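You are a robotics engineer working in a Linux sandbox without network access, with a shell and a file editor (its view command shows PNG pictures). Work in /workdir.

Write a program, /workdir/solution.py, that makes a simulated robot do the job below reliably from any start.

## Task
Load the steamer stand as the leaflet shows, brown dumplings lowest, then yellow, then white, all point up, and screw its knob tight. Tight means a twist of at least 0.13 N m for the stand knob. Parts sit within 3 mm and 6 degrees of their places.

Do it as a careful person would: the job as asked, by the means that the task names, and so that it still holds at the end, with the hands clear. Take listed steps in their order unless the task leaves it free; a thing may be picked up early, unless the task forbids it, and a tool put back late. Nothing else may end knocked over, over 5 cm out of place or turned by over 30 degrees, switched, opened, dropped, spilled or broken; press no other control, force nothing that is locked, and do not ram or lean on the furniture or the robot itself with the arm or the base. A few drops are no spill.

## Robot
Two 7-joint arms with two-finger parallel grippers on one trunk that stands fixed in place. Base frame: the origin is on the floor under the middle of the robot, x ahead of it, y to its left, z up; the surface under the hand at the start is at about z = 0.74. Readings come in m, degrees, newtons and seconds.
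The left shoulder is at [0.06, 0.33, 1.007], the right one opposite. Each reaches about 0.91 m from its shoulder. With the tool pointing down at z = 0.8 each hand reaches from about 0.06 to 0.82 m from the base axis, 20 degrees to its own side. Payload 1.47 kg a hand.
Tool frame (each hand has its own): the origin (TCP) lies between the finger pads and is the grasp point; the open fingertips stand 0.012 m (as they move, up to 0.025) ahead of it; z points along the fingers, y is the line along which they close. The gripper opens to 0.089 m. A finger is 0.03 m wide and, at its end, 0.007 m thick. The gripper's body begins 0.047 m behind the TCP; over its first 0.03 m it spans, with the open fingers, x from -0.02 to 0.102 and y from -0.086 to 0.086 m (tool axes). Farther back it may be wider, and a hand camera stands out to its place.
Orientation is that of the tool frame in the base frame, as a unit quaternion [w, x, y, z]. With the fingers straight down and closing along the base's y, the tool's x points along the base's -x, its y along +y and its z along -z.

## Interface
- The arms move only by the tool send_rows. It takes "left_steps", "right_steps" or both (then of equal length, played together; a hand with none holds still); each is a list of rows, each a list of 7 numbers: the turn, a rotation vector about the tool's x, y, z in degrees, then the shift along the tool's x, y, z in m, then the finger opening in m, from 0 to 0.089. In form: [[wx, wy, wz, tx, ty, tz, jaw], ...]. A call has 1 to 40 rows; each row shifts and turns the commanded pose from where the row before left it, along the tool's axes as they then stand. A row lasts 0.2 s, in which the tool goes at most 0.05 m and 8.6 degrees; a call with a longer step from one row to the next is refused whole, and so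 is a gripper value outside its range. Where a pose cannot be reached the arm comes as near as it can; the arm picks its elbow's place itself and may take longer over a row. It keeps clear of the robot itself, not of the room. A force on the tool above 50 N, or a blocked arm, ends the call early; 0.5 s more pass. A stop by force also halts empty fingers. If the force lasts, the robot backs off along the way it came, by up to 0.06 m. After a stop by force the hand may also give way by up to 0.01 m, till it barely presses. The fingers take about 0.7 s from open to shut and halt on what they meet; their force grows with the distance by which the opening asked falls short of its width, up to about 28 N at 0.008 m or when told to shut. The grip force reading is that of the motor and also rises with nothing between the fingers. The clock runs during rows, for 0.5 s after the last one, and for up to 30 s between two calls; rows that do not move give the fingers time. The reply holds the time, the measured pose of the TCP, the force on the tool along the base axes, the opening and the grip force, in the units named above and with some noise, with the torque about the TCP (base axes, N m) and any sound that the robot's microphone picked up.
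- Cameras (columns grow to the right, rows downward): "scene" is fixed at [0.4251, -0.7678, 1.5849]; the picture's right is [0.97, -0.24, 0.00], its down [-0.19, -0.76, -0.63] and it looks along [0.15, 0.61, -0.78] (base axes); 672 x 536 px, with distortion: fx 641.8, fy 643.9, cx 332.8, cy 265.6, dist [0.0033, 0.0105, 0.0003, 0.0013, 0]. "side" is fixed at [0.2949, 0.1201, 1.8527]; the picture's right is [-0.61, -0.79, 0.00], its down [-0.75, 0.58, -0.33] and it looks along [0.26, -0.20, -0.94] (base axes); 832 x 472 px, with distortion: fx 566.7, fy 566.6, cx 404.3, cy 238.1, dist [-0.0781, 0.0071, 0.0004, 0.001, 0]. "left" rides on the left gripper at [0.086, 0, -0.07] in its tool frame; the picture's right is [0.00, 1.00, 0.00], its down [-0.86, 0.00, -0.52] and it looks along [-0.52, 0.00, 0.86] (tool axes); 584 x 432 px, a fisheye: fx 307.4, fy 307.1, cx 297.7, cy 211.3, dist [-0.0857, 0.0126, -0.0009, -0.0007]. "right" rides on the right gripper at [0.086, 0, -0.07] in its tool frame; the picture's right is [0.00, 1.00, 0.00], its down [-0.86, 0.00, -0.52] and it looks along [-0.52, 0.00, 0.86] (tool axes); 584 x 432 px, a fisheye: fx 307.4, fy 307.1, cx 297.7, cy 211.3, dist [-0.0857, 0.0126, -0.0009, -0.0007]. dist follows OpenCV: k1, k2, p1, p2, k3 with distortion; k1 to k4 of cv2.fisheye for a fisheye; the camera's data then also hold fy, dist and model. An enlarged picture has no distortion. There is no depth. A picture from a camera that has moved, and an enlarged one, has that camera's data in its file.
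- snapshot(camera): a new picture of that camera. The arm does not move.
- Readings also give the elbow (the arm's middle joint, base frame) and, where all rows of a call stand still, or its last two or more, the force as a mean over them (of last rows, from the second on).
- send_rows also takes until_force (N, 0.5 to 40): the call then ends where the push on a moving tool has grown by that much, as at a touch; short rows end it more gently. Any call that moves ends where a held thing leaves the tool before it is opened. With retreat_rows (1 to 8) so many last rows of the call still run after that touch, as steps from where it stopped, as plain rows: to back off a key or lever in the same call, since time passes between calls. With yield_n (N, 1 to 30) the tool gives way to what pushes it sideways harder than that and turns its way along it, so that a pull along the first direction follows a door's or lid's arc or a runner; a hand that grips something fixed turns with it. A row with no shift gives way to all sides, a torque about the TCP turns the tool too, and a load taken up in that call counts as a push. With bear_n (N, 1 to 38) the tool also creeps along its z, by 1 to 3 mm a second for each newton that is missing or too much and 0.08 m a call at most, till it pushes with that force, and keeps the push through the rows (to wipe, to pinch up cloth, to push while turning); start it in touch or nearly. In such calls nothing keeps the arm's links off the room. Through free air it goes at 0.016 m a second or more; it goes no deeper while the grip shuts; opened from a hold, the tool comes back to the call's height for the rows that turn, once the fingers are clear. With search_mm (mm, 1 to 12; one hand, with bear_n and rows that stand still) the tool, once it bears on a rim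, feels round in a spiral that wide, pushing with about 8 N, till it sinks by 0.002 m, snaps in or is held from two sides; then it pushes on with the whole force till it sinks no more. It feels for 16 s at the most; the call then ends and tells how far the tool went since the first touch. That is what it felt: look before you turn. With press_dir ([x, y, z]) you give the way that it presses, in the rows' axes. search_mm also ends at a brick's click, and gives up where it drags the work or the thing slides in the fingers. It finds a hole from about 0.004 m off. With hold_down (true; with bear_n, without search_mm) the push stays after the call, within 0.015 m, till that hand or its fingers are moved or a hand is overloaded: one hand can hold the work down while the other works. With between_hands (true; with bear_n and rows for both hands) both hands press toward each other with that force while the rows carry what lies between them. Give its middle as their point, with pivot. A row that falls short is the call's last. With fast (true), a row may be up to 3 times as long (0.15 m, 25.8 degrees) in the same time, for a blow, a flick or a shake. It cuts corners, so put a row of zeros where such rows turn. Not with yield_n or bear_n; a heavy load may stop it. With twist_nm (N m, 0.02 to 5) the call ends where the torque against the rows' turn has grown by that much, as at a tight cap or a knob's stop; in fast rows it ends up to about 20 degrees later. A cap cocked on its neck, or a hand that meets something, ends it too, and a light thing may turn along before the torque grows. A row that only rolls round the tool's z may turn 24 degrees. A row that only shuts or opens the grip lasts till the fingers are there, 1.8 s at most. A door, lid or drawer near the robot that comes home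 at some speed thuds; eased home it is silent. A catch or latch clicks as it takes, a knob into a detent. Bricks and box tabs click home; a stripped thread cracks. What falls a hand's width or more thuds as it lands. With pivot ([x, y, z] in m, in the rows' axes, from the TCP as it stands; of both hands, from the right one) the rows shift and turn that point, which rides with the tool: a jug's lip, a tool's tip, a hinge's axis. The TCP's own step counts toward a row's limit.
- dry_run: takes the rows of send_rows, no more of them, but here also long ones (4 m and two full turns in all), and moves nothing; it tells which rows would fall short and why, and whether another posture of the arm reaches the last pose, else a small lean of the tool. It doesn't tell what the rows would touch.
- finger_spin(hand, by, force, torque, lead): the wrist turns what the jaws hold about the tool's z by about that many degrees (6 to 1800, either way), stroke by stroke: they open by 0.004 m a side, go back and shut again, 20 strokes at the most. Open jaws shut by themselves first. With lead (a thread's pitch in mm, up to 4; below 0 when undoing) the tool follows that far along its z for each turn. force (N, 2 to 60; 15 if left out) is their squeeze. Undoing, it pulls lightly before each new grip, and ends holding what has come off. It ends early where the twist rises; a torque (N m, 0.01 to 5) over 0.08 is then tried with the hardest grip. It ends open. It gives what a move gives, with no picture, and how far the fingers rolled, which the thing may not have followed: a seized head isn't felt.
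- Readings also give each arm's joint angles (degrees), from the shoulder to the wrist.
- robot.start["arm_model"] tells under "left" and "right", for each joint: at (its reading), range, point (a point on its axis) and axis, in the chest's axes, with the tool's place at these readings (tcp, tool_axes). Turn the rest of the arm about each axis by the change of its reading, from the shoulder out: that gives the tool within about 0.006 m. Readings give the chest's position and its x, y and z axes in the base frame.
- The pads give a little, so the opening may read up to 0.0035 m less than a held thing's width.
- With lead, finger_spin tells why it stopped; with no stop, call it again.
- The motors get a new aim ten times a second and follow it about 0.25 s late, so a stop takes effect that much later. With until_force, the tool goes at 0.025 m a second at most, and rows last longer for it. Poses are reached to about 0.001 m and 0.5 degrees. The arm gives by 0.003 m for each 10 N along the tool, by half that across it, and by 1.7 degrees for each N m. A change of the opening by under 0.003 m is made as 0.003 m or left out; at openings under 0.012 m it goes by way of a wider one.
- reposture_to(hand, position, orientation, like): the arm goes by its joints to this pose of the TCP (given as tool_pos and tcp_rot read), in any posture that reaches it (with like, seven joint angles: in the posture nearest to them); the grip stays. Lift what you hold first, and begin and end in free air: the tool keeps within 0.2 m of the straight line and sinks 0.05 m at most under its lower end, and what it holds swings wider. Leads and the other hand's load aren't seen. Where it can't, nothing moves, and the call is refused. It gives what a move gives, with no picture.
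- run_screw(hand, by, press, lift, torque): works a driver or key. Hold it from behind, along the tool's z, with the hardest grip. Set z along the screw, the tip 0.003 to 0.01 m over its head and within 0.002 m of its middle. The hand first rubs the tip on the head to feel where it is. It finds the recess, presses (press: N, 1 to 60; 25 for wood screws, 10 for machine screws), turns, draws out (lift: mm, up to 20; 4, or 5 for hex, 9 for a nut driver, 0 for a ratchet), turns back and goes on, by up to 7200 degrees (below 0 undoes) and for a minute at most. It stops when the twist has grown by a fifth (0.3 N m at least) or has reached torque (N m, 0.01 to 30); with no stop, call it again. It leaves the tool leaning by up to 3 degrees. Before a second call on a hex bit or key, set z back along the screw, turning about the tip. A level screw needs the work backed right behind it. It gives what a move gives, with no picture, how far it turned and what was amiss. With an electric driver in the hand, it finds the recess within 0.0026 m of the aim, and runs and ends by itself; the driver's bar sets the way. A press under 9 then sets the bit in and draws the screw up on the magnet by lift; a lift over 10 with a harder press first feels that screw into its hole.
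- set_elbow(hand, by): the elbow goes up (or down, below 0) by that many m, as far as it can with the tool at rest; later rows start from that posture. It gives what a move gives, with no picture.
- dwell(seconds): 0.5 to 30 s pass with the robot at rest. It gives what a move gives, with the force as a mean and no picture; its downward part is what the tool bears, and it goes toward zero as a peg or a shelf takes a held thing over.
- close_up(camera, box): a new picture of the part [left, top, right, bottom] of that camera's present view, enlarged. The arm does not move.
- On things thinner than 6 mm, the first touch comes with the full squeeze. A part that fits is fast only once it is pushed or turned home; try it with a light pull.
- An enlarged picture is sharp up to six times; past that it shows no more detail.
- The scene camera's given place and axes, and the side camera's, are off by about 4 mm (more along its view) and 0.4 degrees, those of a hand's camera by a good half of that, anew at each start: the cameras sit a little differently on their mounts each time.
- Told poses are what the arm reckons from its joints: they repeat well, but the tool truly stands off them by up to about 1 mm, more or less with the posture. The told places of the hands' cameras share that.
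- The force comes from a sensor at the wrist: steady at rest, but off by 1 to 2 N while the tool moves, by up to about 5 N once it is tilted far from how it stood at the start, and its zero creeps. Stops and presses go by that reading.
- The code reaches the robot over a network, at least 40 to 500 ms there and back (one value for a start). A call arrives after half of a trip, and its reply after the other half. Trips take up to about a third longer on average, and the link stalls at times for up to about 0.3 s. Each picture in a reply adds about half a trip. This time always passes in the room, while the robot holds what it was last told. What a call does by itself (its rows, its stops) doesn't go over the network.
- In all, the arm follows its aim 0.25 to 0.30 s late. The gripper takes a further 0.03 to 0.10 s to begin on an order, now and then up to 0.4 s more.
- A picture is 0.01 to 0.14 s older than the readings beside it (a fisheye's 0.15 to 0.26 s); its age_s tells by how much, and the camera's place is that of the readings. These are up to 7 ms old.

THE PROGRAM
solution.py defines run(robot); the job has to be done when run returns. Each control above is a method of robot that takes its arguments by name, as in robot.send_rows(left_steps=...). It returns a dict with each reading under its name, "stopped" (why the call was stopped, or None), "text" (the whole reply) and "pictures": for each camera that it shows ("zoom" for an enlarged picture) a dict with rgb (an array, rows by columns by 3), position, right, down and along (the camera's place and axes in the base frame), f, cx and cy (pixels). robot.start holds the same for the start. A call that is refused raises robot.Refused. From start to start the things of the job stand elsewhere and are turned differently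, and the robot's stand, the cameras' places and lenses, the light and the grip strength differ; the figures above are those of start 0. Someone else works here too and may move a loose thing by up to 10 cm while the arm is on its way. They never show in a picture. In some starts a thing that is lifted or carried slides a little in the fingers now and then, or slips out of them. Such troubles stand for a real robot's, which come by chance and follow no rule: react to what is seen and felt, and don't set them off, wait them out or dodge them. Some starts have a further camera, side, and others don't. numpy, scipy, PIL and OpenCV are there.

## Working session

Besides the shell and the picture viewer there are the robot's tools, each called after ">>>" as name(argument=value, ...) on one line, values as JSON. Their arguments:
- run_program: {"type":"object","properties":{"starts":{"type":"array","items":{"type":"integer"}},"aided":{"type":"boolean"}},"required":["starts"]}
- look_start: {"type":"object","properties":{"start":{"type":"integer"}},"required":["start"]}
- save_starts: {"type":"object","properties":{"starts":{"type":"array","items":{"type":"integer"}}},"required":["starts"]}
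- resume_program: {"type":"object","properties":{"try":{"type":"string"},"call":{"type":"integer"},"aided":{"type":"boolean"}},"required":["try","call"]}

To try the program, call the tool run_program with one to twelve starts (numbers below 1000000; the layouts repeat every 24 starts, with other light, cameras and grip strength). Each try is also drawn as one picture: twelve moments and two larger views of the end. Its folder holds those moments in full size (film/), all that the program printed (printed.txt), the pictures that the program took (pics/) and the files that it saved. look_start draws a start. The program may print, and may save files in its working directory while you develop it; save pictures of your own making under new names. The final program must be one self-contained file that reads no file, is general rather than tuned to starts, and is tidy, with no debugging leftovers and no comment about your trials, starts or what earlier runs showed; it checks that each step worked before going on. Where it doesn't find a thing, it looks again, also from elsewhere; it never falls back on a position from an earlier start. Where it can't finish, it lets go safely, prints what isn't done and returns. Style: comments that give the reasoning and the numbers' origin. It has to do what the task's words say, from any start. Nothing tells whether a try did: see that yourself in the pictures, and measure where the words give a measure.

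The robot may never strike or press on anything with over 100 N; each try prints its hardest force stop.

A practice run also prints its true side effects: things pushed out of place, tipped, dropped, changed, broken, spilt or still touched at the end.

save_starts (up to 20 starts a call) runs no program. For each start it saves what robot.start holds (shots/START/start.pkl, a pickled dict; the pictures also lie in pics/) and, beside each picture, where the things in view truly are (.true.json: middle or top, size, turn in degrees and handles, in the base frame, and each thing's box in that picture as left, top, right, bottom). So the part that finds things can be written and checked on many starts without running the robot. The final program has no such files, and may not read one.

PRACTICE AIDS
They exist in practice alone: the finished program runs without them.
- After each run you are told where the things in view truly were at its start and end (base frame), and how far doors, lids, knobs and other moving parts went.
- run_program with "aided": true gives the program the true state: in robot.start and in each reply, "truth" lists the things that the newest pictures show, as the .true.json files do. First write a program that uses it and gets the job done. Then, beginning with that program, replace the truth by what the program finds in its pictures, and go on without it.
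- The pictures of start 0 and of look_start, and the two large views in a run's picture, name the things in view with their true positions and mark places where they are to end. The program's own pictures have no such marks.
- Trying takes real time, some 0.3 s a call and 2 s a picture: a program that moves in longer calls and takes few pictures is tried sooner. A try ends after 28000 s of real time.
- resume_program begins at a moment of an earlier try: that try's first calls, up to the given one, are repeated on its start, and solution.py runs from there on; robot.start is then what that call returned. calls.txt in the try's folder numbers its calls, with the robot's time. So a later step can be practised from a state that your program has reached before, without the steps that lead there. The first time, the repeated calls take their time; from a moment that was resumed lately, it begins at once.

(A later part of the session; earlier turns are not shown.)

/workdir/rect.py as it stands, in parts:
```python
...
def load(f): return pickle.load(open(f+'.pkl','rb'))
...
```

>>> run_program(starts=[26,28,29,30,31,33], aided=true)

```text
start 26: the program ran to its end; ended at 370 s after 165 calls; force stops 0; side effects: st brown0 on the floor; st brown1 on the floor; st brown2 on the floor; picture: runs/026_start26/film.png
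truly, at the start (base frame, m): steamer stand middle [0.664, 0.071, 0.819], turned -93.0 degrees; steamer plate middle [0.572, 0.327, 0.755], turned -79.0 degrees; brown dumpling middle [0.544, -0.089, 0.759], turned 91.0 degrees; brown dumpling middle [0.63, -0.158, 0.759], turned 131.0 degrees; brown dumpling middle [0.859, -0.194, 0.755], turned 105.0 degrees; spacer sleeve middle [0.527, -0.312, 0.755], turned 91.0 degrees; steamer plate middle [0.693, 0.431, 0.755], turned -79.0 degrees; yellow dumpling middle [0.629, -0.088, 0.759], turned 100.0 degrees; yellow dumpling middle [0.697, -0.238, 0.759], turned 63.0 degrees; yellow dumpling middle [0.546, -0.229, 0.759], turned 180.0 degrees; spacer sleeve middle [0.593, -0.311, 0.755], turned 91.0 degrees; steamer plate middle [0.722, 0.274, 0.755], turned -79.0 degrees; white dumpling middle [0.714, -0.086, 0.759], turned 109.0 degrees; white dumpling middle [0.545, -0.159, 0.759], turned 149.0 degrees; white dumpling middle [0.631, -0.228, 0.759], turned -171.0 degrees; spacer sleeve middle [0.659, -0.31, 0.755], turned 91.0 degrees
truly, at the end (base frame, m): steamer stand middle [0.663, 0.071, 0.82], turned -93.0 degrees; steamer plate middle [0.572, 0.327, 0.755], turned -79.0 degrees; brown dumpling middle [0.336, -0.278, 0.015], turned 133.0 degrees; brown dumpling middle [0.207, -0.541, 0.015], turned 131.0 degrees; brown dumpling middle [0.319, -0.069, 0.011], turned 120.0 degrees; spacer sleeve middle [0.527, -0.312, 0.755], turned 91.0 degrees; steamer plate middle [0.663, 0.071, 0.765], turned -117.0 degrees; yellow dumpling middle [0.629, -0.088, 0.759], turned 100.0 degrees; yellow dumpling middle [0.697, -0.238, 0.759], turned 63.0 degrees; yellow dumpling middle [0.546, -0.229, 0.759], turned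 180.0 degrees; spacer sleeve middle [0.593, -0.311, 0.755], turned 91.0 degrees; steamer plate middle [0.722, 0.274, 0.755], turned -79.0 degrees; white dumpling middle [0.714, -0.086, 0.759], turned 109.0 degrees; white dumpling middle [0.545, -0.159, 0.759], turned 149.0 degrees; white dumpling middle [0.631, -0.228, 0.759], turned -171.0 degrees; spacer sleeve middle [0.659, -0.31, 0.755], turned 91.0 degrees
Trying again: the right hand did not get through (stopped in row 9 (right hand): the force on the tool changed by as much as was asked; the commanded pose now lies on the row's line, as far along as the tool got)
Trying again: the right hand did not get through (stopped in row 8 (right hand): the force on the tool changed by as much as was asked; the commanded pose now lies on the row's line, as far along as the tool got)
Trying again: the right hand did not get through (stopped in row 8 (right hand): the force on the tool changed by as much as was asked; the commanded pose now lies on the row's line, as far along as the tool got)
Trying again: no brown part is in sight and in reach
Trying again: the brown part is not where it was seen
Trying again: no brown part is in sight and in reach
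Not done: too many tries

start 28: the program ran to its end; ended at 244 s after 116 calls; force stops 0; side effects: st brown0 on the floor; st brown1 on the floor; st brown2 on the floor; picture: runs/026_start28/film.png
truly, at the start (base frame, m): steamer stand middle [0.61, 0.127, 0.819], turned -74.0 degrees; steamer plate middle [0.536, 0.417, 0.755], turned -91.0 degrees; brown dumpling middle [0.488, -0.031, 0.759], turned 89.0 degrees; brown dumpling middle [0.571, -0.103, 0.759], turned 129.0 degrees; brown dumpling middle [0.687, -0.225, 0.759], turned 109.0 degrees; spacer sleeve middle [0.462, -0.253, 0.755], turned 89.0 degrees; steamer plate middle [0.675, 0.494, 0.755], turned -91.0 degrees; yellow dumpling middle [0.573, -0.033, 0.759], turned 98.0 degrees; yellow dumpling middle [0.756, -0.054, 0.755], turned -80.0 degrees; yellow dumpling middle [0.484, -0.171, 0.759], turned 178.0 degrees; spacer sleeve middle [0.528, -0.255, 0.755], turned 89.0 degrees; steamer plate middle [0.673, 0.334, 0.755], turned -91.0 degrees; white dumpling middle [0.695, -0.084, 0.759], turned 164.0 degrees; white dumpling middle [0.486, -0.101, 0.759], turned 147.0 degrees; white dumpling middle [0.569, -0.173, 0.759], turned -173.0 degrees; spacer sleeve middle [0.594, -0.257, 0.755], turned 89.0 degrees
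truly, at the end (base frame, m): steamer stand middle [0.612, 0.126, 0.82], turned -75.0 degrees; steamer plate middle [0.536, 0.417, 0.755], turned -91.0 degrees; brown dumpling middle [0.551, -0.656, 0.011], turned 69.0 degrees; brown dumpling middle [0.563, -0.538, 0.014], turned -75.0 degrees; brown dumpling middle [-0.058, -0.238, 0.015], turned 55.0 degrees; spacer sleeve middle [0.462, -0.253, 0.755], turned 89.0 degrees; steamer plate middle [0.675, 0.494, 0.755], turned -91.0 degrees; yellow dumpling middle [0.573, -0.033, 0.759], turned 98.0 degrees; yellow dumpling middle [0.756, -0.054, 0.755], turned -80.0 degrees; yellow dumpling middle [0.484, -0.171, 0.759], turned 178.0 degrees; spacer sleeve middle [0.528, -0.255, 0.755], turned 89.0 degrees; steamer plate middle [0.611, 0.126, 0.765], turned -112.0 degrees; white dumpling middle [0.695, -0.084, 0.759], turned 164.0 degrees; white dumpling middle [0.486, -0.101, 0.759], turned 147.0 degrees; white dumpling middle [0.569, -0.173, 0.759], turned -173.0 degrees; spacer sleeve middle [0.594, -0.257, 0.755], turned 89.0 degrees
Trying again: the right hand did not get through (stopped in row 8 (right hand): the force on the tool changed by as much as was asked; the commanded pose now lies on the row's line, as far along as the tool got)
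Trying again: the right hand did not get through (stopped in row 9 (right hand): the force on the tool changed by as much as was asked; the commanded pose now lies on the row's line, as far along as the tool got)
Trying again: the right hand did not get through (stopped in row 8 (right hand): the force on the tool changed by as much as was asked; the commanded pose now lies on the row's line, as far along as the tool got)
Trying again: the right hand did not get through (out of reach)
Trying again: the right hand did not get through (out of reach)
Trying again: the right hand did not get through (out of reach)
Not done: too many tries

start 29: the program ran to its end; ended at 362 s after 171 calls; force stops 0; side effects: st brown0 on the floor; st brown1 on the floor; st brown2 on the floor; steamer right is still touched; picture: runs/026_start29/film.png
truly, at the start (base frame, m): steamer stand middle [0.594, 0.107, 0.819], turned -7.0 degrees; steamer plate middle [0.536, 0.366, 0.755], turned -94.0 degrees; brown dumpling middle [0.488, -0.049, 0.759], turned 92.0 degrees; brown dumpling middle [0.576, -0.116, 0.759], turned 132.0 degrees; brown dumpling middle [0.708, -0.224, 0.759], turned 129.0 degrees; spacer sleeve middle [0.477, -0.273, 0.755], turned 92.0 degrees; steamer plate middle [0.679, 0.436, 0.755], turned -94.0 degrees; yellow dumpling middle [0.573, -0.046, 0.759], turned 101.0 degrees; yellow dumpling middle [0.824, -0.184, 0.755], turned 61.0 degrees; yellow dumpling middle [0.494, -0.189, 0.759], turned -179.0 degrees; spacer sleeve middle [0.543, -0.27, 0.755], turned 92.0 degrees; steamer plate middle [0.668, 0.276, 0.755], turned -94.0 degrees; white dumpling middle [0.759, -0.063, 0.755], turned -147.0 degrees; white dumpling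 middle [0.491, -0.119, 0.759], turned 150.0 degrees; white dumpling middle [0.579, -0.186, 0.759], turned -170.0 degrees; spacer sleeve middle [0.609, -0.268, 0.755], turned 92.0 degrees
truly, at the end (base frame, m): steamer stand middle [0.593, 0.106, 0.82], turned -7.0 degrees; steamer plate middle [0.536, 0.366, 0.755], turned -94.0 degrees; brown dumpling middle [0.348, -0.413, 0.015], turned 57.0 degrees; brown dumpling middle [0.03, -0.508, 0.011], turned -32.0 degrees; brown dumpling middle [0.349, -0.507, 0.011], turned -80.0 degrees; spacer sleeve middle [0.477, -0.273, 0.755], turned 92.0 degrees; steamer plate middle [0.679, 0.436, 0.755], turned -94.0 degrees; yellow dumpling middle [0.532, -0.078, 0.759], turned 109.0 degrees; yellow dumpling middle [0.824, -0.184, 0.755], turned 61.0 degrees; yellow dumpling middle [0.494, -0.189, 0.759], turned -179.0 degrees; spacer sleeve middle [0.543, -0.27, 0.755], turned 92.0 degrees; steamer plate middle [0.594, 0.106, 0.765], turned -111.0 degrees; white dumpling middle [0.759, -0.063, 0.755], turned -147.0 degrees; white dumpling middle [0.491, -0.119, 0.759], turned 150.0 degrees; white dumpling middle [0.579, -0.186, 0.759], turned -170.0 degrees; spacer sleeve middle [0.609, -0.268, 0.755], turned 92.0 degrees
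Trying again: the right hand did not get through (stopped in row 9 (right hand): the force on the tool changed by as much as was asked; the commanded pose now lies on the row's line, as far along as the tool got)
Trying again: the right hand did not get through (stopped in row 9 (right hand): the force on the tool changed by as much as was asked; the commanded pose now lies on the row's line, as far along as the tool got)
Trying again: the right hand did not get through (stopped in row 8 (right hand): the force on the tool changed by as much as was asked; the commanded pose now lies on the row's line, as far along as the tool got)
Trying again: the brown part is not where it was seen
Trying again: the brown part is not where it was seen
Trying again: the right hand did not get through (stopped in row 9 (right hand): the force on the tool changed by as much as was asked; the commanded pose now lies on the row's line, as far along as the tool got)
Not done: too many tries

start 30: the program ran to its end; ended at 391 s after 171 calls; force stops 0; side effects: st brown0 on the floor; st brown1 on the floor; st brown2 on the floor; picture: runs/026_start30/film.png
truly, at the start (base frame, m): steamer stand middle [0.608, 0.077, 0.819], turned -173.0 degrees; steamer plate middle [0.556, 0.341, 0.755], turned -91.0 degrees; brown dumpling middle [0.55, -0.08, 0.759], turned 90.0 degrees; brown dumpling middle [0.635, -0.15, 0.759], turned 130.0 degrees; brown dumpling middle [0.724, -0.103, 0.759], turned -126.0 degrees; spacer sleeve middle [0.53, -0.303, 0.755], turned 90.0 degrees; steamer plate middle [0.696, 0.417, 0.755], turned -91.0 degrees; yellow dumpling middle [0.635, -0.08, 0.759], turned 99.0 degrees; yellow dumpling middle [0.874, -0.179, 0.755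], turned -111.0 degrees; yellow dumpling middle [0.55, -0.22, 0.759], turned 179.0 degrees; spacer sleeve middle [0.596, -0.303, 0.755], turned 90.0 degrees; steamer plate middle [0.692, 0.257, 0.755], turned -91.0 degrees; white dumpling middle [0.818, -0.085, 0.755], turned -8.0 degrees; white dumpling middle [0.55, -0.15, 0.759], turned 148.0 degrees; white dumpling middle [0.635, -0.22, 0.759], turned -172.0 degrees; spacer sleeve middle [0.662, -0.303, 0.755], turned 90.0 degrees
truly, at the end (base frame, m): steamer stand middle [0.61, 0.077, 0.82], turned -173.0 degrees; steamer plate middle [0.61, 0.078, 0.765], turned -114.0 degrees; brown dumpling middle [0.297, -0.449, 0.011], turned -157.0 degrees; brown dumpling middle [-0.466, -0.599, 0.011], turned -102.0 degrees; brown dumpling middle [0.373, -0.436, 0.011], turned -132.0 degrees; spacer sleeve middle [0.53, -0.303, 0.755], turned 90.0 degrees; steamer plate middle [0.696, 0.417, 0.755], turned -91.0 degrees; yellow dumpling middle [0.635, -0.08, 0.759], turned 99.0 degrees; yellow dumpling middle [0.874, -0.179, 0.755], turned -111.0 degrees; yellow dumpling middle [0.55, -0.22, 0.759], turned 179.0 degrees; spacer sleeve middle [0.596, -0.303, 0.755], turned 90.0 degrees; steamer plate middle [0.692, 0.257, 0.755], turned -91.0 degrees; white dumpling middle [0.818, -0.085, 0.755], turned -8.0 degrees; white dumpling middle [0.55, -0.15, 0.759], turned 148.0 degrees; white dumpling middle [0.635, -0.22, 0.759], turned -172.0 degrees; spacer sleeve middle [0.662, -0.303, 0.755], turned 90.0 degrees
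Trying again: the right hand did not get through (stopped in row 9 (right hand): the force on the tool changed by as much as was asked; the commanded pose now lies on the row's line, as far along as the tool got)
Trying again: the right hand did not get through (stopped in row 10 (right hand): the force on the tool changed by as much as was asked; the commanded pose now lies on the row's line, as far along as the tool got)
Trying again: the right hand did not get through (stopped in row 8 (right hand): the force on the tool changed by as much as was asked; the commanded pose now lies on the row's line, as far along as the tool got)
Trying again: the brown part is not where it was seen
Trying again: the brown part is not where it was seen
Trying again: the brown part is not where it was seen
Not done: too many tries

start 31: the program ran to its end; ended at 364 s after 169 calls; force stops 0; side effects: st brown0 on the floor; st brown1 on the floor; st brown2 on the floor; picture: runs/026_start31/film.png
truly, at the start (base frame, m): steamer stand middle [0.557, 0.131, 0.819], turned -167.0 degrees; steamer plate middle [0.516, 0.388, 0.755], turned -92.0 degrees; brown dumpling middle [0.491, -0.02, 0.759], turned 90.0 degrees; brown dumpling middle [0.575, -0.09, 0.759], turned 130.0 degrees; brown dumpling middle [0.783, -0.238, 0.755], turned -70.0 degrees; spacer sleeve middle [0.47, -0.242, 0.755], turned 90.0 degrees; steamer plate middle [0.657, 0.464, 0.755], turned -92.0 degrees; yellow dumpling middle [0.576, -0.02, 0.759], turned 99.0 degrees; yellow dumpling middle [0.741, -0.124, 0.755], turned -102.0 degrees; yellow dumpling middle [0.49, -0.16, 0.759], turned 179.0 degrees; spacer sleeve middle [0.536, -0.243, 0.755], turned 90.0 degrees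; steamer plate middle [0.652, 0.304, 0.755], turned -92.0 degrees; white dumpling middle [0.644, -0.066, 0.759], turned -69.0 degrees; white dumpling middle [0.49, -0.09, 0.759], turned 148.0 degrees; white dumpling middle [0.575, -0.16, 0.759], turned -172.0 degrees; spacer sleeve middle [0.602, -0.243, 0.755], turned 90.0 degrees
truly, at the end (base frame, m): steamer stand middle [0.556, 0.132, 0.82], turned -167.0 degrees; steamer plate middle [0.516, 0.388, 0.755], turned -92.0 degrees; brown dumpling middle [0.006, -0.831, 0.011], turned -6.0 degrees; brown dumpling middle [0.293, -0.485, 0.011], turned -134.0 degrees; brown dumpling middle [0.281, -0.415, 0.011], turned -159.0 degrees; spacer sleeve middle [0.47, -0.242, 0.755], turned 90.0 degrees; steamer plate middle [0.657, 0.464, 0.755], turned -92.0 degrees; yellow dumpling middle [0.576, -0.02, 0.759], turned 99.0 degrees; yellow dumpling middle [0.741, -0.124, 0.755], turned -102.0 degrees; yellow dumpling middle [0.49, -0.16, 0.759], turned 179.0 degrees; spacer sleeve middle [0.536, -0.243, 0.755], turned 90.0 degrees; steamer plate middle [0.556, 0.132, 0.765], turned -107.0 degrees; white dumpling middle [0.644, -0.066, 0.759], turned -69.0 degrees; white dumpling middle [0.49, -0.09, 0.759], turned 148.0 degrees; white dumpling middle [0.575, -0.16, 0.759], turned -172.0 degrees; spacer sleeve middle [0.602, -0.243, 0.755], turned 90.0 degrees
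Trying again: the right hand did not get through (stopped in row 9 (right hand): the force on the tool changed by as much as was asked; the commanded pose now lies on the row's line, as far along as the tool got)
Trying again: the right hand did not get through (stopped in row 8 (right hand): the force on the tool changed by as much as was asked; the commanded pose now lies on the row's line, as far along as the tool got)
Trying again: the right hand did not get through (stopped in row 9 (right hand): the force on the tool changed by as much as was asked; the commanded pose now lies on the row's line, as far along as the tool got)
Trying again: the brown part is not where it was seen
Trying again: the brown part is not where it was seen
Trying again: the brown part is not where it was seen
Not done: too many tries

start 33: the program ran to its end; ended at 522 s after 250 calls; force stops 0; side effects: st brown2 on the floor; picture: runs/026_start33/film.png
truly, at the start (base frame, m): steamer stand middle [0.529, 0.09, 0.819], turned 9.0 degrees; steamer plate middle [0.459, 0.34, 0.755], turned -88.0 degrees; brown dumpling middle [0.432, -0.103, 0.759], turned 95.0 degrees; brown dumpling middle [0.523, -0.166, 0.759], turned 135.0 degrees; brown dumpling middle [0.657, -0.216, 0.759], turned -137.0 degrees; spacer sleeve middle [0.432, -0.327, 0.755], turned 95.0 degrees; steamer plate middle [0.594, 0.426, 0.755], turned -88.0 degrees; yellow dumpling middle [0.517, -0.096, 0.759], turned 104.0 degrees; yellow dumpling middle [0.609, -0.099, 0.759], turned -50.0 degrees; yellow dumpling middle [0.444, -0.243, 0.759], turned -176.0 degrees; spacer sleeve middle [0.497, -0.321, 0.755], turned 95.0 degrees; steamer plate middle [0.601, 0.266, 0.755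], turned -88.0 degrees; white dumpling middle [0.664, -0.278, 0.759], turned -141.0 degrees; white dumpling middle [0.438, -0.173, 0.759], turned 153.0 degrees; white dumpling middle [0.529, -0.235, 0.759], turned -167.0 degrees; spacer sleeve middle [0.563, -0.316, 0.755], turned 95.0 degrees
truly, at the end (base frame, m): steamer stand middle [0.528, 0.091, 0.82], turned 9.0 degrees; steamer plate middle [0.459, 0.34, 0.755], turned -88.0 degrees; brown dumpling middle [0.566, 0.082, 0.772], turned -141.0 degrees; brown dumpling middle [0.383, -0.442, 0.751], turned -148.0 degrees; brown dumpling middle [0.309, -0.387, 0.015], turned -84.0 degrees; spacer sleeve middle [0.432, -0.327, 0.755], turned 95.0 degrees; steamer plate middle [0.594, 0.426, 0.755], turned -88.0 degrees; yellow dumpling middle [0.517, -0.096, 0.759], turned 104.0 degrees; yellow dumpling middle [0.609, -0.099, 0.759], turned -50.0 degrees; yellow dumpling middle [0.444, -0.243, 0.759], turned -176.0 degrees; spacer sleeve middle [0.497, -0.321, 0.755], turned 95.0 degrees; steamer plate middle [0.528, 0.091, 0.765], turned -106.0 degrees; white dumpling middle [0.664, -0.278, 0.759], turned -141.0 degrees; white dumpling middle [0.438, -0.173, 0.759], turned 153.0 degrees; white dumpling middle [0.529, -0.235, 0.759], turned -167.0 degrees; spacer sleeve middle [0.563, -0.316, 0.755], turned 95.0 degrees
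Trying again: the right hand did not get through (stopped in row 9 (right hand): the force on the tool changed by as much as was asked; the commanded pose now lies on the row's line, as far along as the tool got)
Trying again: the right hand did not get through (stopped in row 8 (right hand): the force on the tool changed by as much as was asked; the commanded pose now lies on the row's line, as far along as the tool got)
Trying again: the right hand did not get through (stopped in row 9 (right hand): the force on the tool changed by as much as was asked; the commanded pose now lies on the row's line, as far along as the tool got)
Trying again: the right hand did not get through (stopped in row 2 (right hand): the held thing left the tool; the commanded pose is now the measured one)
Trying again: no brown part is in sight and in reach
Trying again: the brown part is not where it was seen
Trying again: no brown part is in sight and in reach
Trying again: the brown part is not where it was seen
Trying again: the brown part is not where it was seen
Trying again: the brown part is not where it was seen
Not done: too many tries
```

```bash
cd /workdir; for d in runs/026_start*; do echo == $d; grep "SLID\|MISHAP\|STOPPED\|KEY\|END\|twists" $d/log.txt | cut -c1-170 | head -22; done
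```

```text
== runs/026_start26
45 104s v14 MISHAP the right hand did not get through (stopped in row 9 (right hand): the force on the tool c []
56 131s v18 KEY heard thud, thud
71 163s v25 MISHAP the right hand did not get through (stopped in row 8 (right hand): the force on the tool c []
82 189s v29 KEY heard thud, thud
97 223s v36 MISHAP the right hand did not get through (stopped in row 8 (right hand): the force on the tool c []
108 249s v40 KEY heard thud, thud, thud
119 264s v46 MISHAP no brown part is in sight and in reach []
143 327s v57 MISHAP the brown part is not where it was seen []
165 369s v67 MISHAP no brown part is in sight and in reach []
165 369s v67 END cpu 53
== runs/026_start28
45 100s v14 MISHAP the right hand did not get through (stopped in row 8 (right hand): the force on the tool c []
56 125s v18 KEY heard thud, thud
71 155s v25 MISHAP the right hand did not get through (stopped in row 9 (right hand): the force on the tool c []
82 179s v29 KEY heard thud, thud
97 210s v36 MISHAP the right hand did not get through (stopped in row 8 (right hand): the force on the tool c []
108 234s v40 KEY heard thud, thud
114 242s v43 MISHAP the right hand did not get through (out of reach) []
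115 243s v43 MISHAP the right hand did not get through (out of reach) []
116 244s v43 MISHAP the right hand did not get through (out of reach) []
116 244s v43 END cpu 26
== runs/026_start29
45 97s v14 MISHAP the right hand did not get through (stopped in row 9 (right hand): the force on the tool c []
56 121s v18 KEY heard thud, thud
71 150s v25 MISHAP the right hand did not get through (stopped in row 9 (right hand): the force on the tool c []
82 173s v29 KEY heard thud, thud
97 203s v36 MISHAP the right hand did not get through (stopped in row 8 (right hand): the force on the tool c []
108 226s v40 KEY heard thud, thud
121 253s v47 MISHAP the brown part is not where it was seen []
145 305s v58 MISHAP the brown part is not where it was seen []
171 362s v69 MISHAP the right hand did not get through (stopped in row 9 (right hand): the force on the tool c []
171 362s v69 END cpu 59
== runs/026_start30
45 100s v14 MISHAP the right hand did not get through (stopped in row 9 (right hand): the force on the tool c []
56 125s v18 KEY heard thud, thud
71 159s v25 MISHAP the right hand did not get through (stopped in row 10 (right hand): the force on the tool  []
82 184s v29 KEY heard thud, thud
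97 219s v36 MISHAP the right hand did not get through (stopped in row 8 (right hand): the force on the tool c []
108 245s v40 KEY heard thud, thud
121 274s v47 MISHAP the brown part is not where it was seen []
146 333s v58 MISHAP the brown part is not where it was seen []
171 390s v69 MISHAP the brown part is not where it was seen []
171 390s v69 END cpu 66
== runs/026_start31
45 100s v14 MISHAP the right hand did not get through (stopped in row 9 (right hand): the force on the tool c []
56 125s v18 KEY heard thud, thud
71 154s v25 MISHAP the right hand did not get through (stopped in row 8 (right hand): the force on the tool c []
82 179s v29 KEY heard thud, thud
97 210s v36 MISHAP the right hand did not get through (stopped in row 9 (right hand): the force on the tool c []
108 235s v40 KEY heard thud, thud
121 262s v47 MISHAP the brown part is not where it was seen []
145 312s v58 MISHAP the brown part is not where it was seen []
169 364s v69 MISHAP the brown part is not where it was seen []
169 364s v69 END cpu 53
== runs/026_start33
45 97s v14 MISHAP the right hand did not get through (stopped in row 9 (right hand): the force on the tool c []
56 121s v18 KEY heard thud, thud
71 151s v25 MISHAP the right hand did not get through (stopped in row 8 (right hand): the force on the tool c []
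82 175s v29 KEY heard thud
97 206s v36 MISHAP the right hand did not get through (stopped in row 9 (right hand): the force on the tool c []
98 206s v36 STOPPED stopped in row 2 (right hand): the held thing left the tool; the commanded pose is now the  measured one
98 206s v36 MISHAP the right hand did not get through (stopped in row 2 (right hand): the held thing left the []
130 273s v48 SLID brown [2.0, 2.0, -6.0] tilt 0 at [0.5702 0.0737 0.7958] 0.0355 0.2000
132 275s v49 MISHAP no brown part is in sight and in reach []
156 328s v60 MISHAP the brown part is not where it was seen []
178 364s v70 MISHAP no brown part is in sight and in reach []
202 421s v81 MISHAP the brown part is not where it was seen []
226 472s v92 MISHAP the brown part is not where it was seen []
250 522s v103 MISHAP the brown part is not where it was seen []
250 522s v103 END cpu 82
```

```bash
cd /workdir
python3 - <<'E'
import pickle,glob
for f in sorted(glob.glob('runs/026_start28/v04[0-3]*'))+sorted(glob.glob('runs/019_start33/v05[23]*')):
    d=pickle.load(open(f,'rb')); print(f[5:],d['side'],d['tcp'].round(3),d['read'][d['side']+'_joint angles'])
E
sed -n 108,117p runs/026_start28/calls.txt; python3 - <<'E'
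import pickle
st=pickle.load(open('/workdir/shots/0/start.pkl','rb')); print(st['arm_model']['right'])
E
grep -n "dry_run" -A3 exp/*.py | head -30; grep -rh "fall short" runs/*/printed.txt | head -3 | cut -c1-600
```

```text
026_start28/v040_survey.pkl left [0.45  0.12  1.009] [159.8, 37.3, -129.7, 142.8, 22.0, 36.8, 16.0]
026_start28/v041_survey.pkl right [ 0.44 -0.36  1.01] [74.8, -36.1, -51.5, 129.5, 130.1, -54.1, -134.0]
026_start28/v042_survey.pkl right [ 0.551 -0.36   1.01 ] [108.9, -31.2, -86.2, 106.2, 129.3, -53.3, -141.7]
026_start28/v043_survey.pkl right [ 0.66 -0.36  1.01] [140.7, -47.3, -105.0, 72.7, 119.9, -64.8, -148.4]
019_start33/v052_see_stack.pkl right [0.601 0.036 0.836] [-11.0, 86.1, 83.0, 56.3, -37.7, 83.6, -88.6]
019_start33/v053_see_stack.pkl right [0.601 0.036 0.835] [-11.4, 86.2, 83.0, 56.9, -37.6, 83.1, -88.3]
108 234.4 s send_rows
109 234.5 s close_up
110 237.0 s send_rows
111 237.2 s close_up
112 239.7 s send_rows
113 239.8 s close_up
114 242.4 s send_rows
115 243.3 s send_rows
116 244.1 s send_rows
{'at': [-73.14, -34.98, 56.5, 116.77, 28.62, 85.0, 155.15], 'range': [[-175.0, 175.0], [-116.0, 118.0], [-175.0, 175.0], [-3.0, 181.0], [-175.0, 175.0], [-95.0, 178.0], [-175.0, 175.0]], 'point': [[0.06, -0.33, 0.0], [0.06, -0.33, 0.0], [0.0113, -0.1692, 0.2401], [0.0601, -0.1793, 0.2567], [0.3908, -0.291, 0.2948], [0.3908, -0.291, 0.2948], [0.4598, -0.3229, 0.1978]], 'axis': [[0.0, 0.0, 1.0], [0.957, 0.29, 0.0], [-0.1663, 0.5487, 0.8193], [0.3301, 0.8139, -0.4781], [0.9045, -0.4176, -0.0865], [0.4191, 0.9079, -0.001], [0.0001, -0.0011, -1.0]], 'slides': [False, False, False, False, False, False, False], 'tcp': [0.4598, -0.3231, 0.048], 'tool_axes': [[-1.0, -0.0013, -0.0001], [-0.0013, 1.0, -0.0011], [0.0001, -0.0011, -1.0]]}
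{'stopped': None, 'text': 'right hand would fall short: row 2 (row 2: the arm is stretched; short by 0.158 m and 0.0 degrees; no clear posture reaches the last pose from here)', 'right hand would fall short': 'row 2 (row 2: the arm is stretched; short by 0.158 m and 0.0 degrees; no clear posture reaches the last pose from here)', 'truth': [{'name': 'steamer stand', 'centre': [0.61, 0.127, 0.819], 'size': [0.12, 0.12, 0.159], 'yaw': -74.0, 'tilt': 0, 'foot_top_z': [0.74, 0.899]}, {'name': 'steamer plate', 'centre': [0.536, 0.417, 0.755], 'size': [0.131, 0.129, 0.022], 'yaw': -91.0, 'tilt': 0, '
```

```bash
cd /workdir && ls && cat build.sh && wc -l src/* exp/log.py && cat src/a_head.py
```

```text
build.sh
dev.py
exp
lib0.py
m1.png
m2.png
mont.py
o.png
pics
rect.py
runs
shots
solution.py
src
start0
t1.py
t2.py
t3.py
t4.py
t5.py
t6.py
t7.py
t8.py
t9.py
#!/bin/sh
cd /workdir; cat src/a_head.py src/b_view.py src/c_find.py src/d_scene.py src/d_arm.py src/e_job.py > solution.py
[ "$1" = dev ] && cat exp/log.py >> solution.py
[ -n "$2" ] && cat $2 >> solution.py
python3 -m pyflakes solution.py 2>/dev/null; python3 -c "import ast;ast.parse(open('solution.py').read())"; wc -l solution.py
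  121 src/a_head.py
  145 src/b_view.py
  217 src/c_find.py
  170 src/d_arm.py
  121 src/d_scene.py
  352 src/e_job.py
   59 exp/log.py
 1185 total
"""Loads the steamer stand and screws its knob tight."""
from dataclasses import dataclass, field
from functools import lru_cache
from itertools import product

import cv2
import numpy as np
from scipy import ndimage
from scipy.optimize import least_squares
from scipy.spatial.distance import cdist
from scipy.spatial.transform import Rotation
from scipy.stats import siegelslopes

MM = 0.001
UP = np.array([0.0, 0.0, 1.0])
OPEN = 0.089

# Heights, measured in pictures and by touch; they belong to the table and the steamer.
TABLE, TRAY, RIM = 0.740, 0.744, 0.752      # the table, a tray's floor, a tray's rim
BOSS, ROD_TOP = 0.754, 0.899                # where the first plate rests, where the rod ends
STOREY = 0.044                              # a plate and a sleeve, 22 mm each
FACE = 0.012                                # a plate's face over its underside
CUP_OUT, CUP_DEPTH = 0.0375, 0.0095         # a cup's distance from the rod, and its depth
COLOURS = ("brown", "yellow", "white")


@dataclass
class Shape:
    steps: tuple    # the outline as (radius, height) of stacked cylinders
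    grip: float     # how far over the underside the pads' low corners go
    width: float    # the opening that is read while it is held
    jaw: float      # the opening to ask for


DUMPLING = Shape(((0.0165, 0.016), (0.011, 0.024), (0.004, 0.0315)), 0.005, 0.029, 0.0285)
SHAPES = {"plate": Shape(((0.065, 0.015), (0.008, 0.022)), 0.0135, 0.0156, 0),
          "sleeve": Shape(((0.008, 0.022),), 0.008, 0.0156, 0),
          "knob": Shape(((0.0155, 0.028),), 0.009, 0.030, 0),
          **dict.fromkeys(COLOURS, DUMPLING)}


def heading(degrees):
    """The level unit vector(s) at that angle from the base's x axis."""
    a = np.radians(degrees)
    return np.stack([np.cos(a), np.sin(a), 0 * a], -1)


def bearing(vector):
    return float(np.degrees(np.arctan2(vector[1], vector[0])))


def wrap(degrees, period=360):
    return (degrees + period / 2) % period - period / 2


def at_height(point, z):
    return np.array([point[0], point[1], z])


def apart(a, b):
    """Level distance between points."""
    return np.linalg.norm((np.asarray(a)[..., :2] - np.asarray(b)[..., :2]), axis=-1)


def turn(degrees):
    """The matrix of a rotation vector in degrees."""
    return Rotation.from_rotvec(np.radians(degrees)).as_matrix()


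def turn_between(start, end):
    """The rotation vector, in degrees and in start's axes, that leads to end."""
    return np.degrees(Rotation.from_matrix(start.T @ end).as_rotvec())


def upright(axis):
    """The least rotation that stands an axis upright."""
    hinge = np.cross(axis, UP)
    return turn(hinge * tilt_of(axis) / max(np.linalg.norm(hinge), 1e-9))


def tilt_of(axis):
    return float(np.degrees(np.arctan2(np.hypot(axis[0], axis[1]), axis[2])))


def tool_axes(azimuth, lean=45):
    """Fingers leaning from the vertical toward azimuth, closing level, the camera on top."""
    along = heading(azimuth) * np.sin(np.radians(lean)) - UP * np.cos(np.radians(lean))
    across = heading(azimuth - 90)
    return np.column_stack([np.cross(across, along), across, along])


def finger_reach(gap):
    """How far the fingertips stand ahead of the TCP: they swing on 55 mm links, from
    12 mm when open to 25 mm when nearly shut."""
    return np.sqrt(0.055 ** 2 - ((gap - 0.018) / 2) ** 2) - 0.030


def corner_pose(point, azimuth, gap, lean=45):
    """The pose (TCP, axes) with the pads' low corners either side of point.

    Leaning 45 degrees, the hand reaches into a cup beside the rod and in among the
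    dumplings, and its camera looks straight down on what it holds.
    """
    axes = tool_axes(azimuth, lean)
    return point - axes @ (-0.015, 0, finger_reach(gap)), axes


def moved(pose, by):
    return pose[0] + by, pose[1]


def hand_boxes(gap):
    """The hand as boxes (low corner, high corner) in the tool frame, measured in pictures."""
    g, z = gap / 2 / MM, finger_reach(gap) / MM
    boxes = [((-22, -55, -170), (28, 55, -47)),     # body
             ((-56, -25, -121), (-22, 25, -83)),    # block under the body
             ((77, -13, -100), (111, 13, -67))]     # camera
    for x, y0, y1, z0, z1 in ((15, g, g + 8, z - 13, z), (15, g, g + 14, z - 40, z - 13),
                              (20, g, g + 42, -65, z - 40)):
        boxes += [((-x, y0, z0), (x, y1, z1)), ((-x, -y1, z0), (x, -y0, z1))]
    return np.array(boxes) * MM
```

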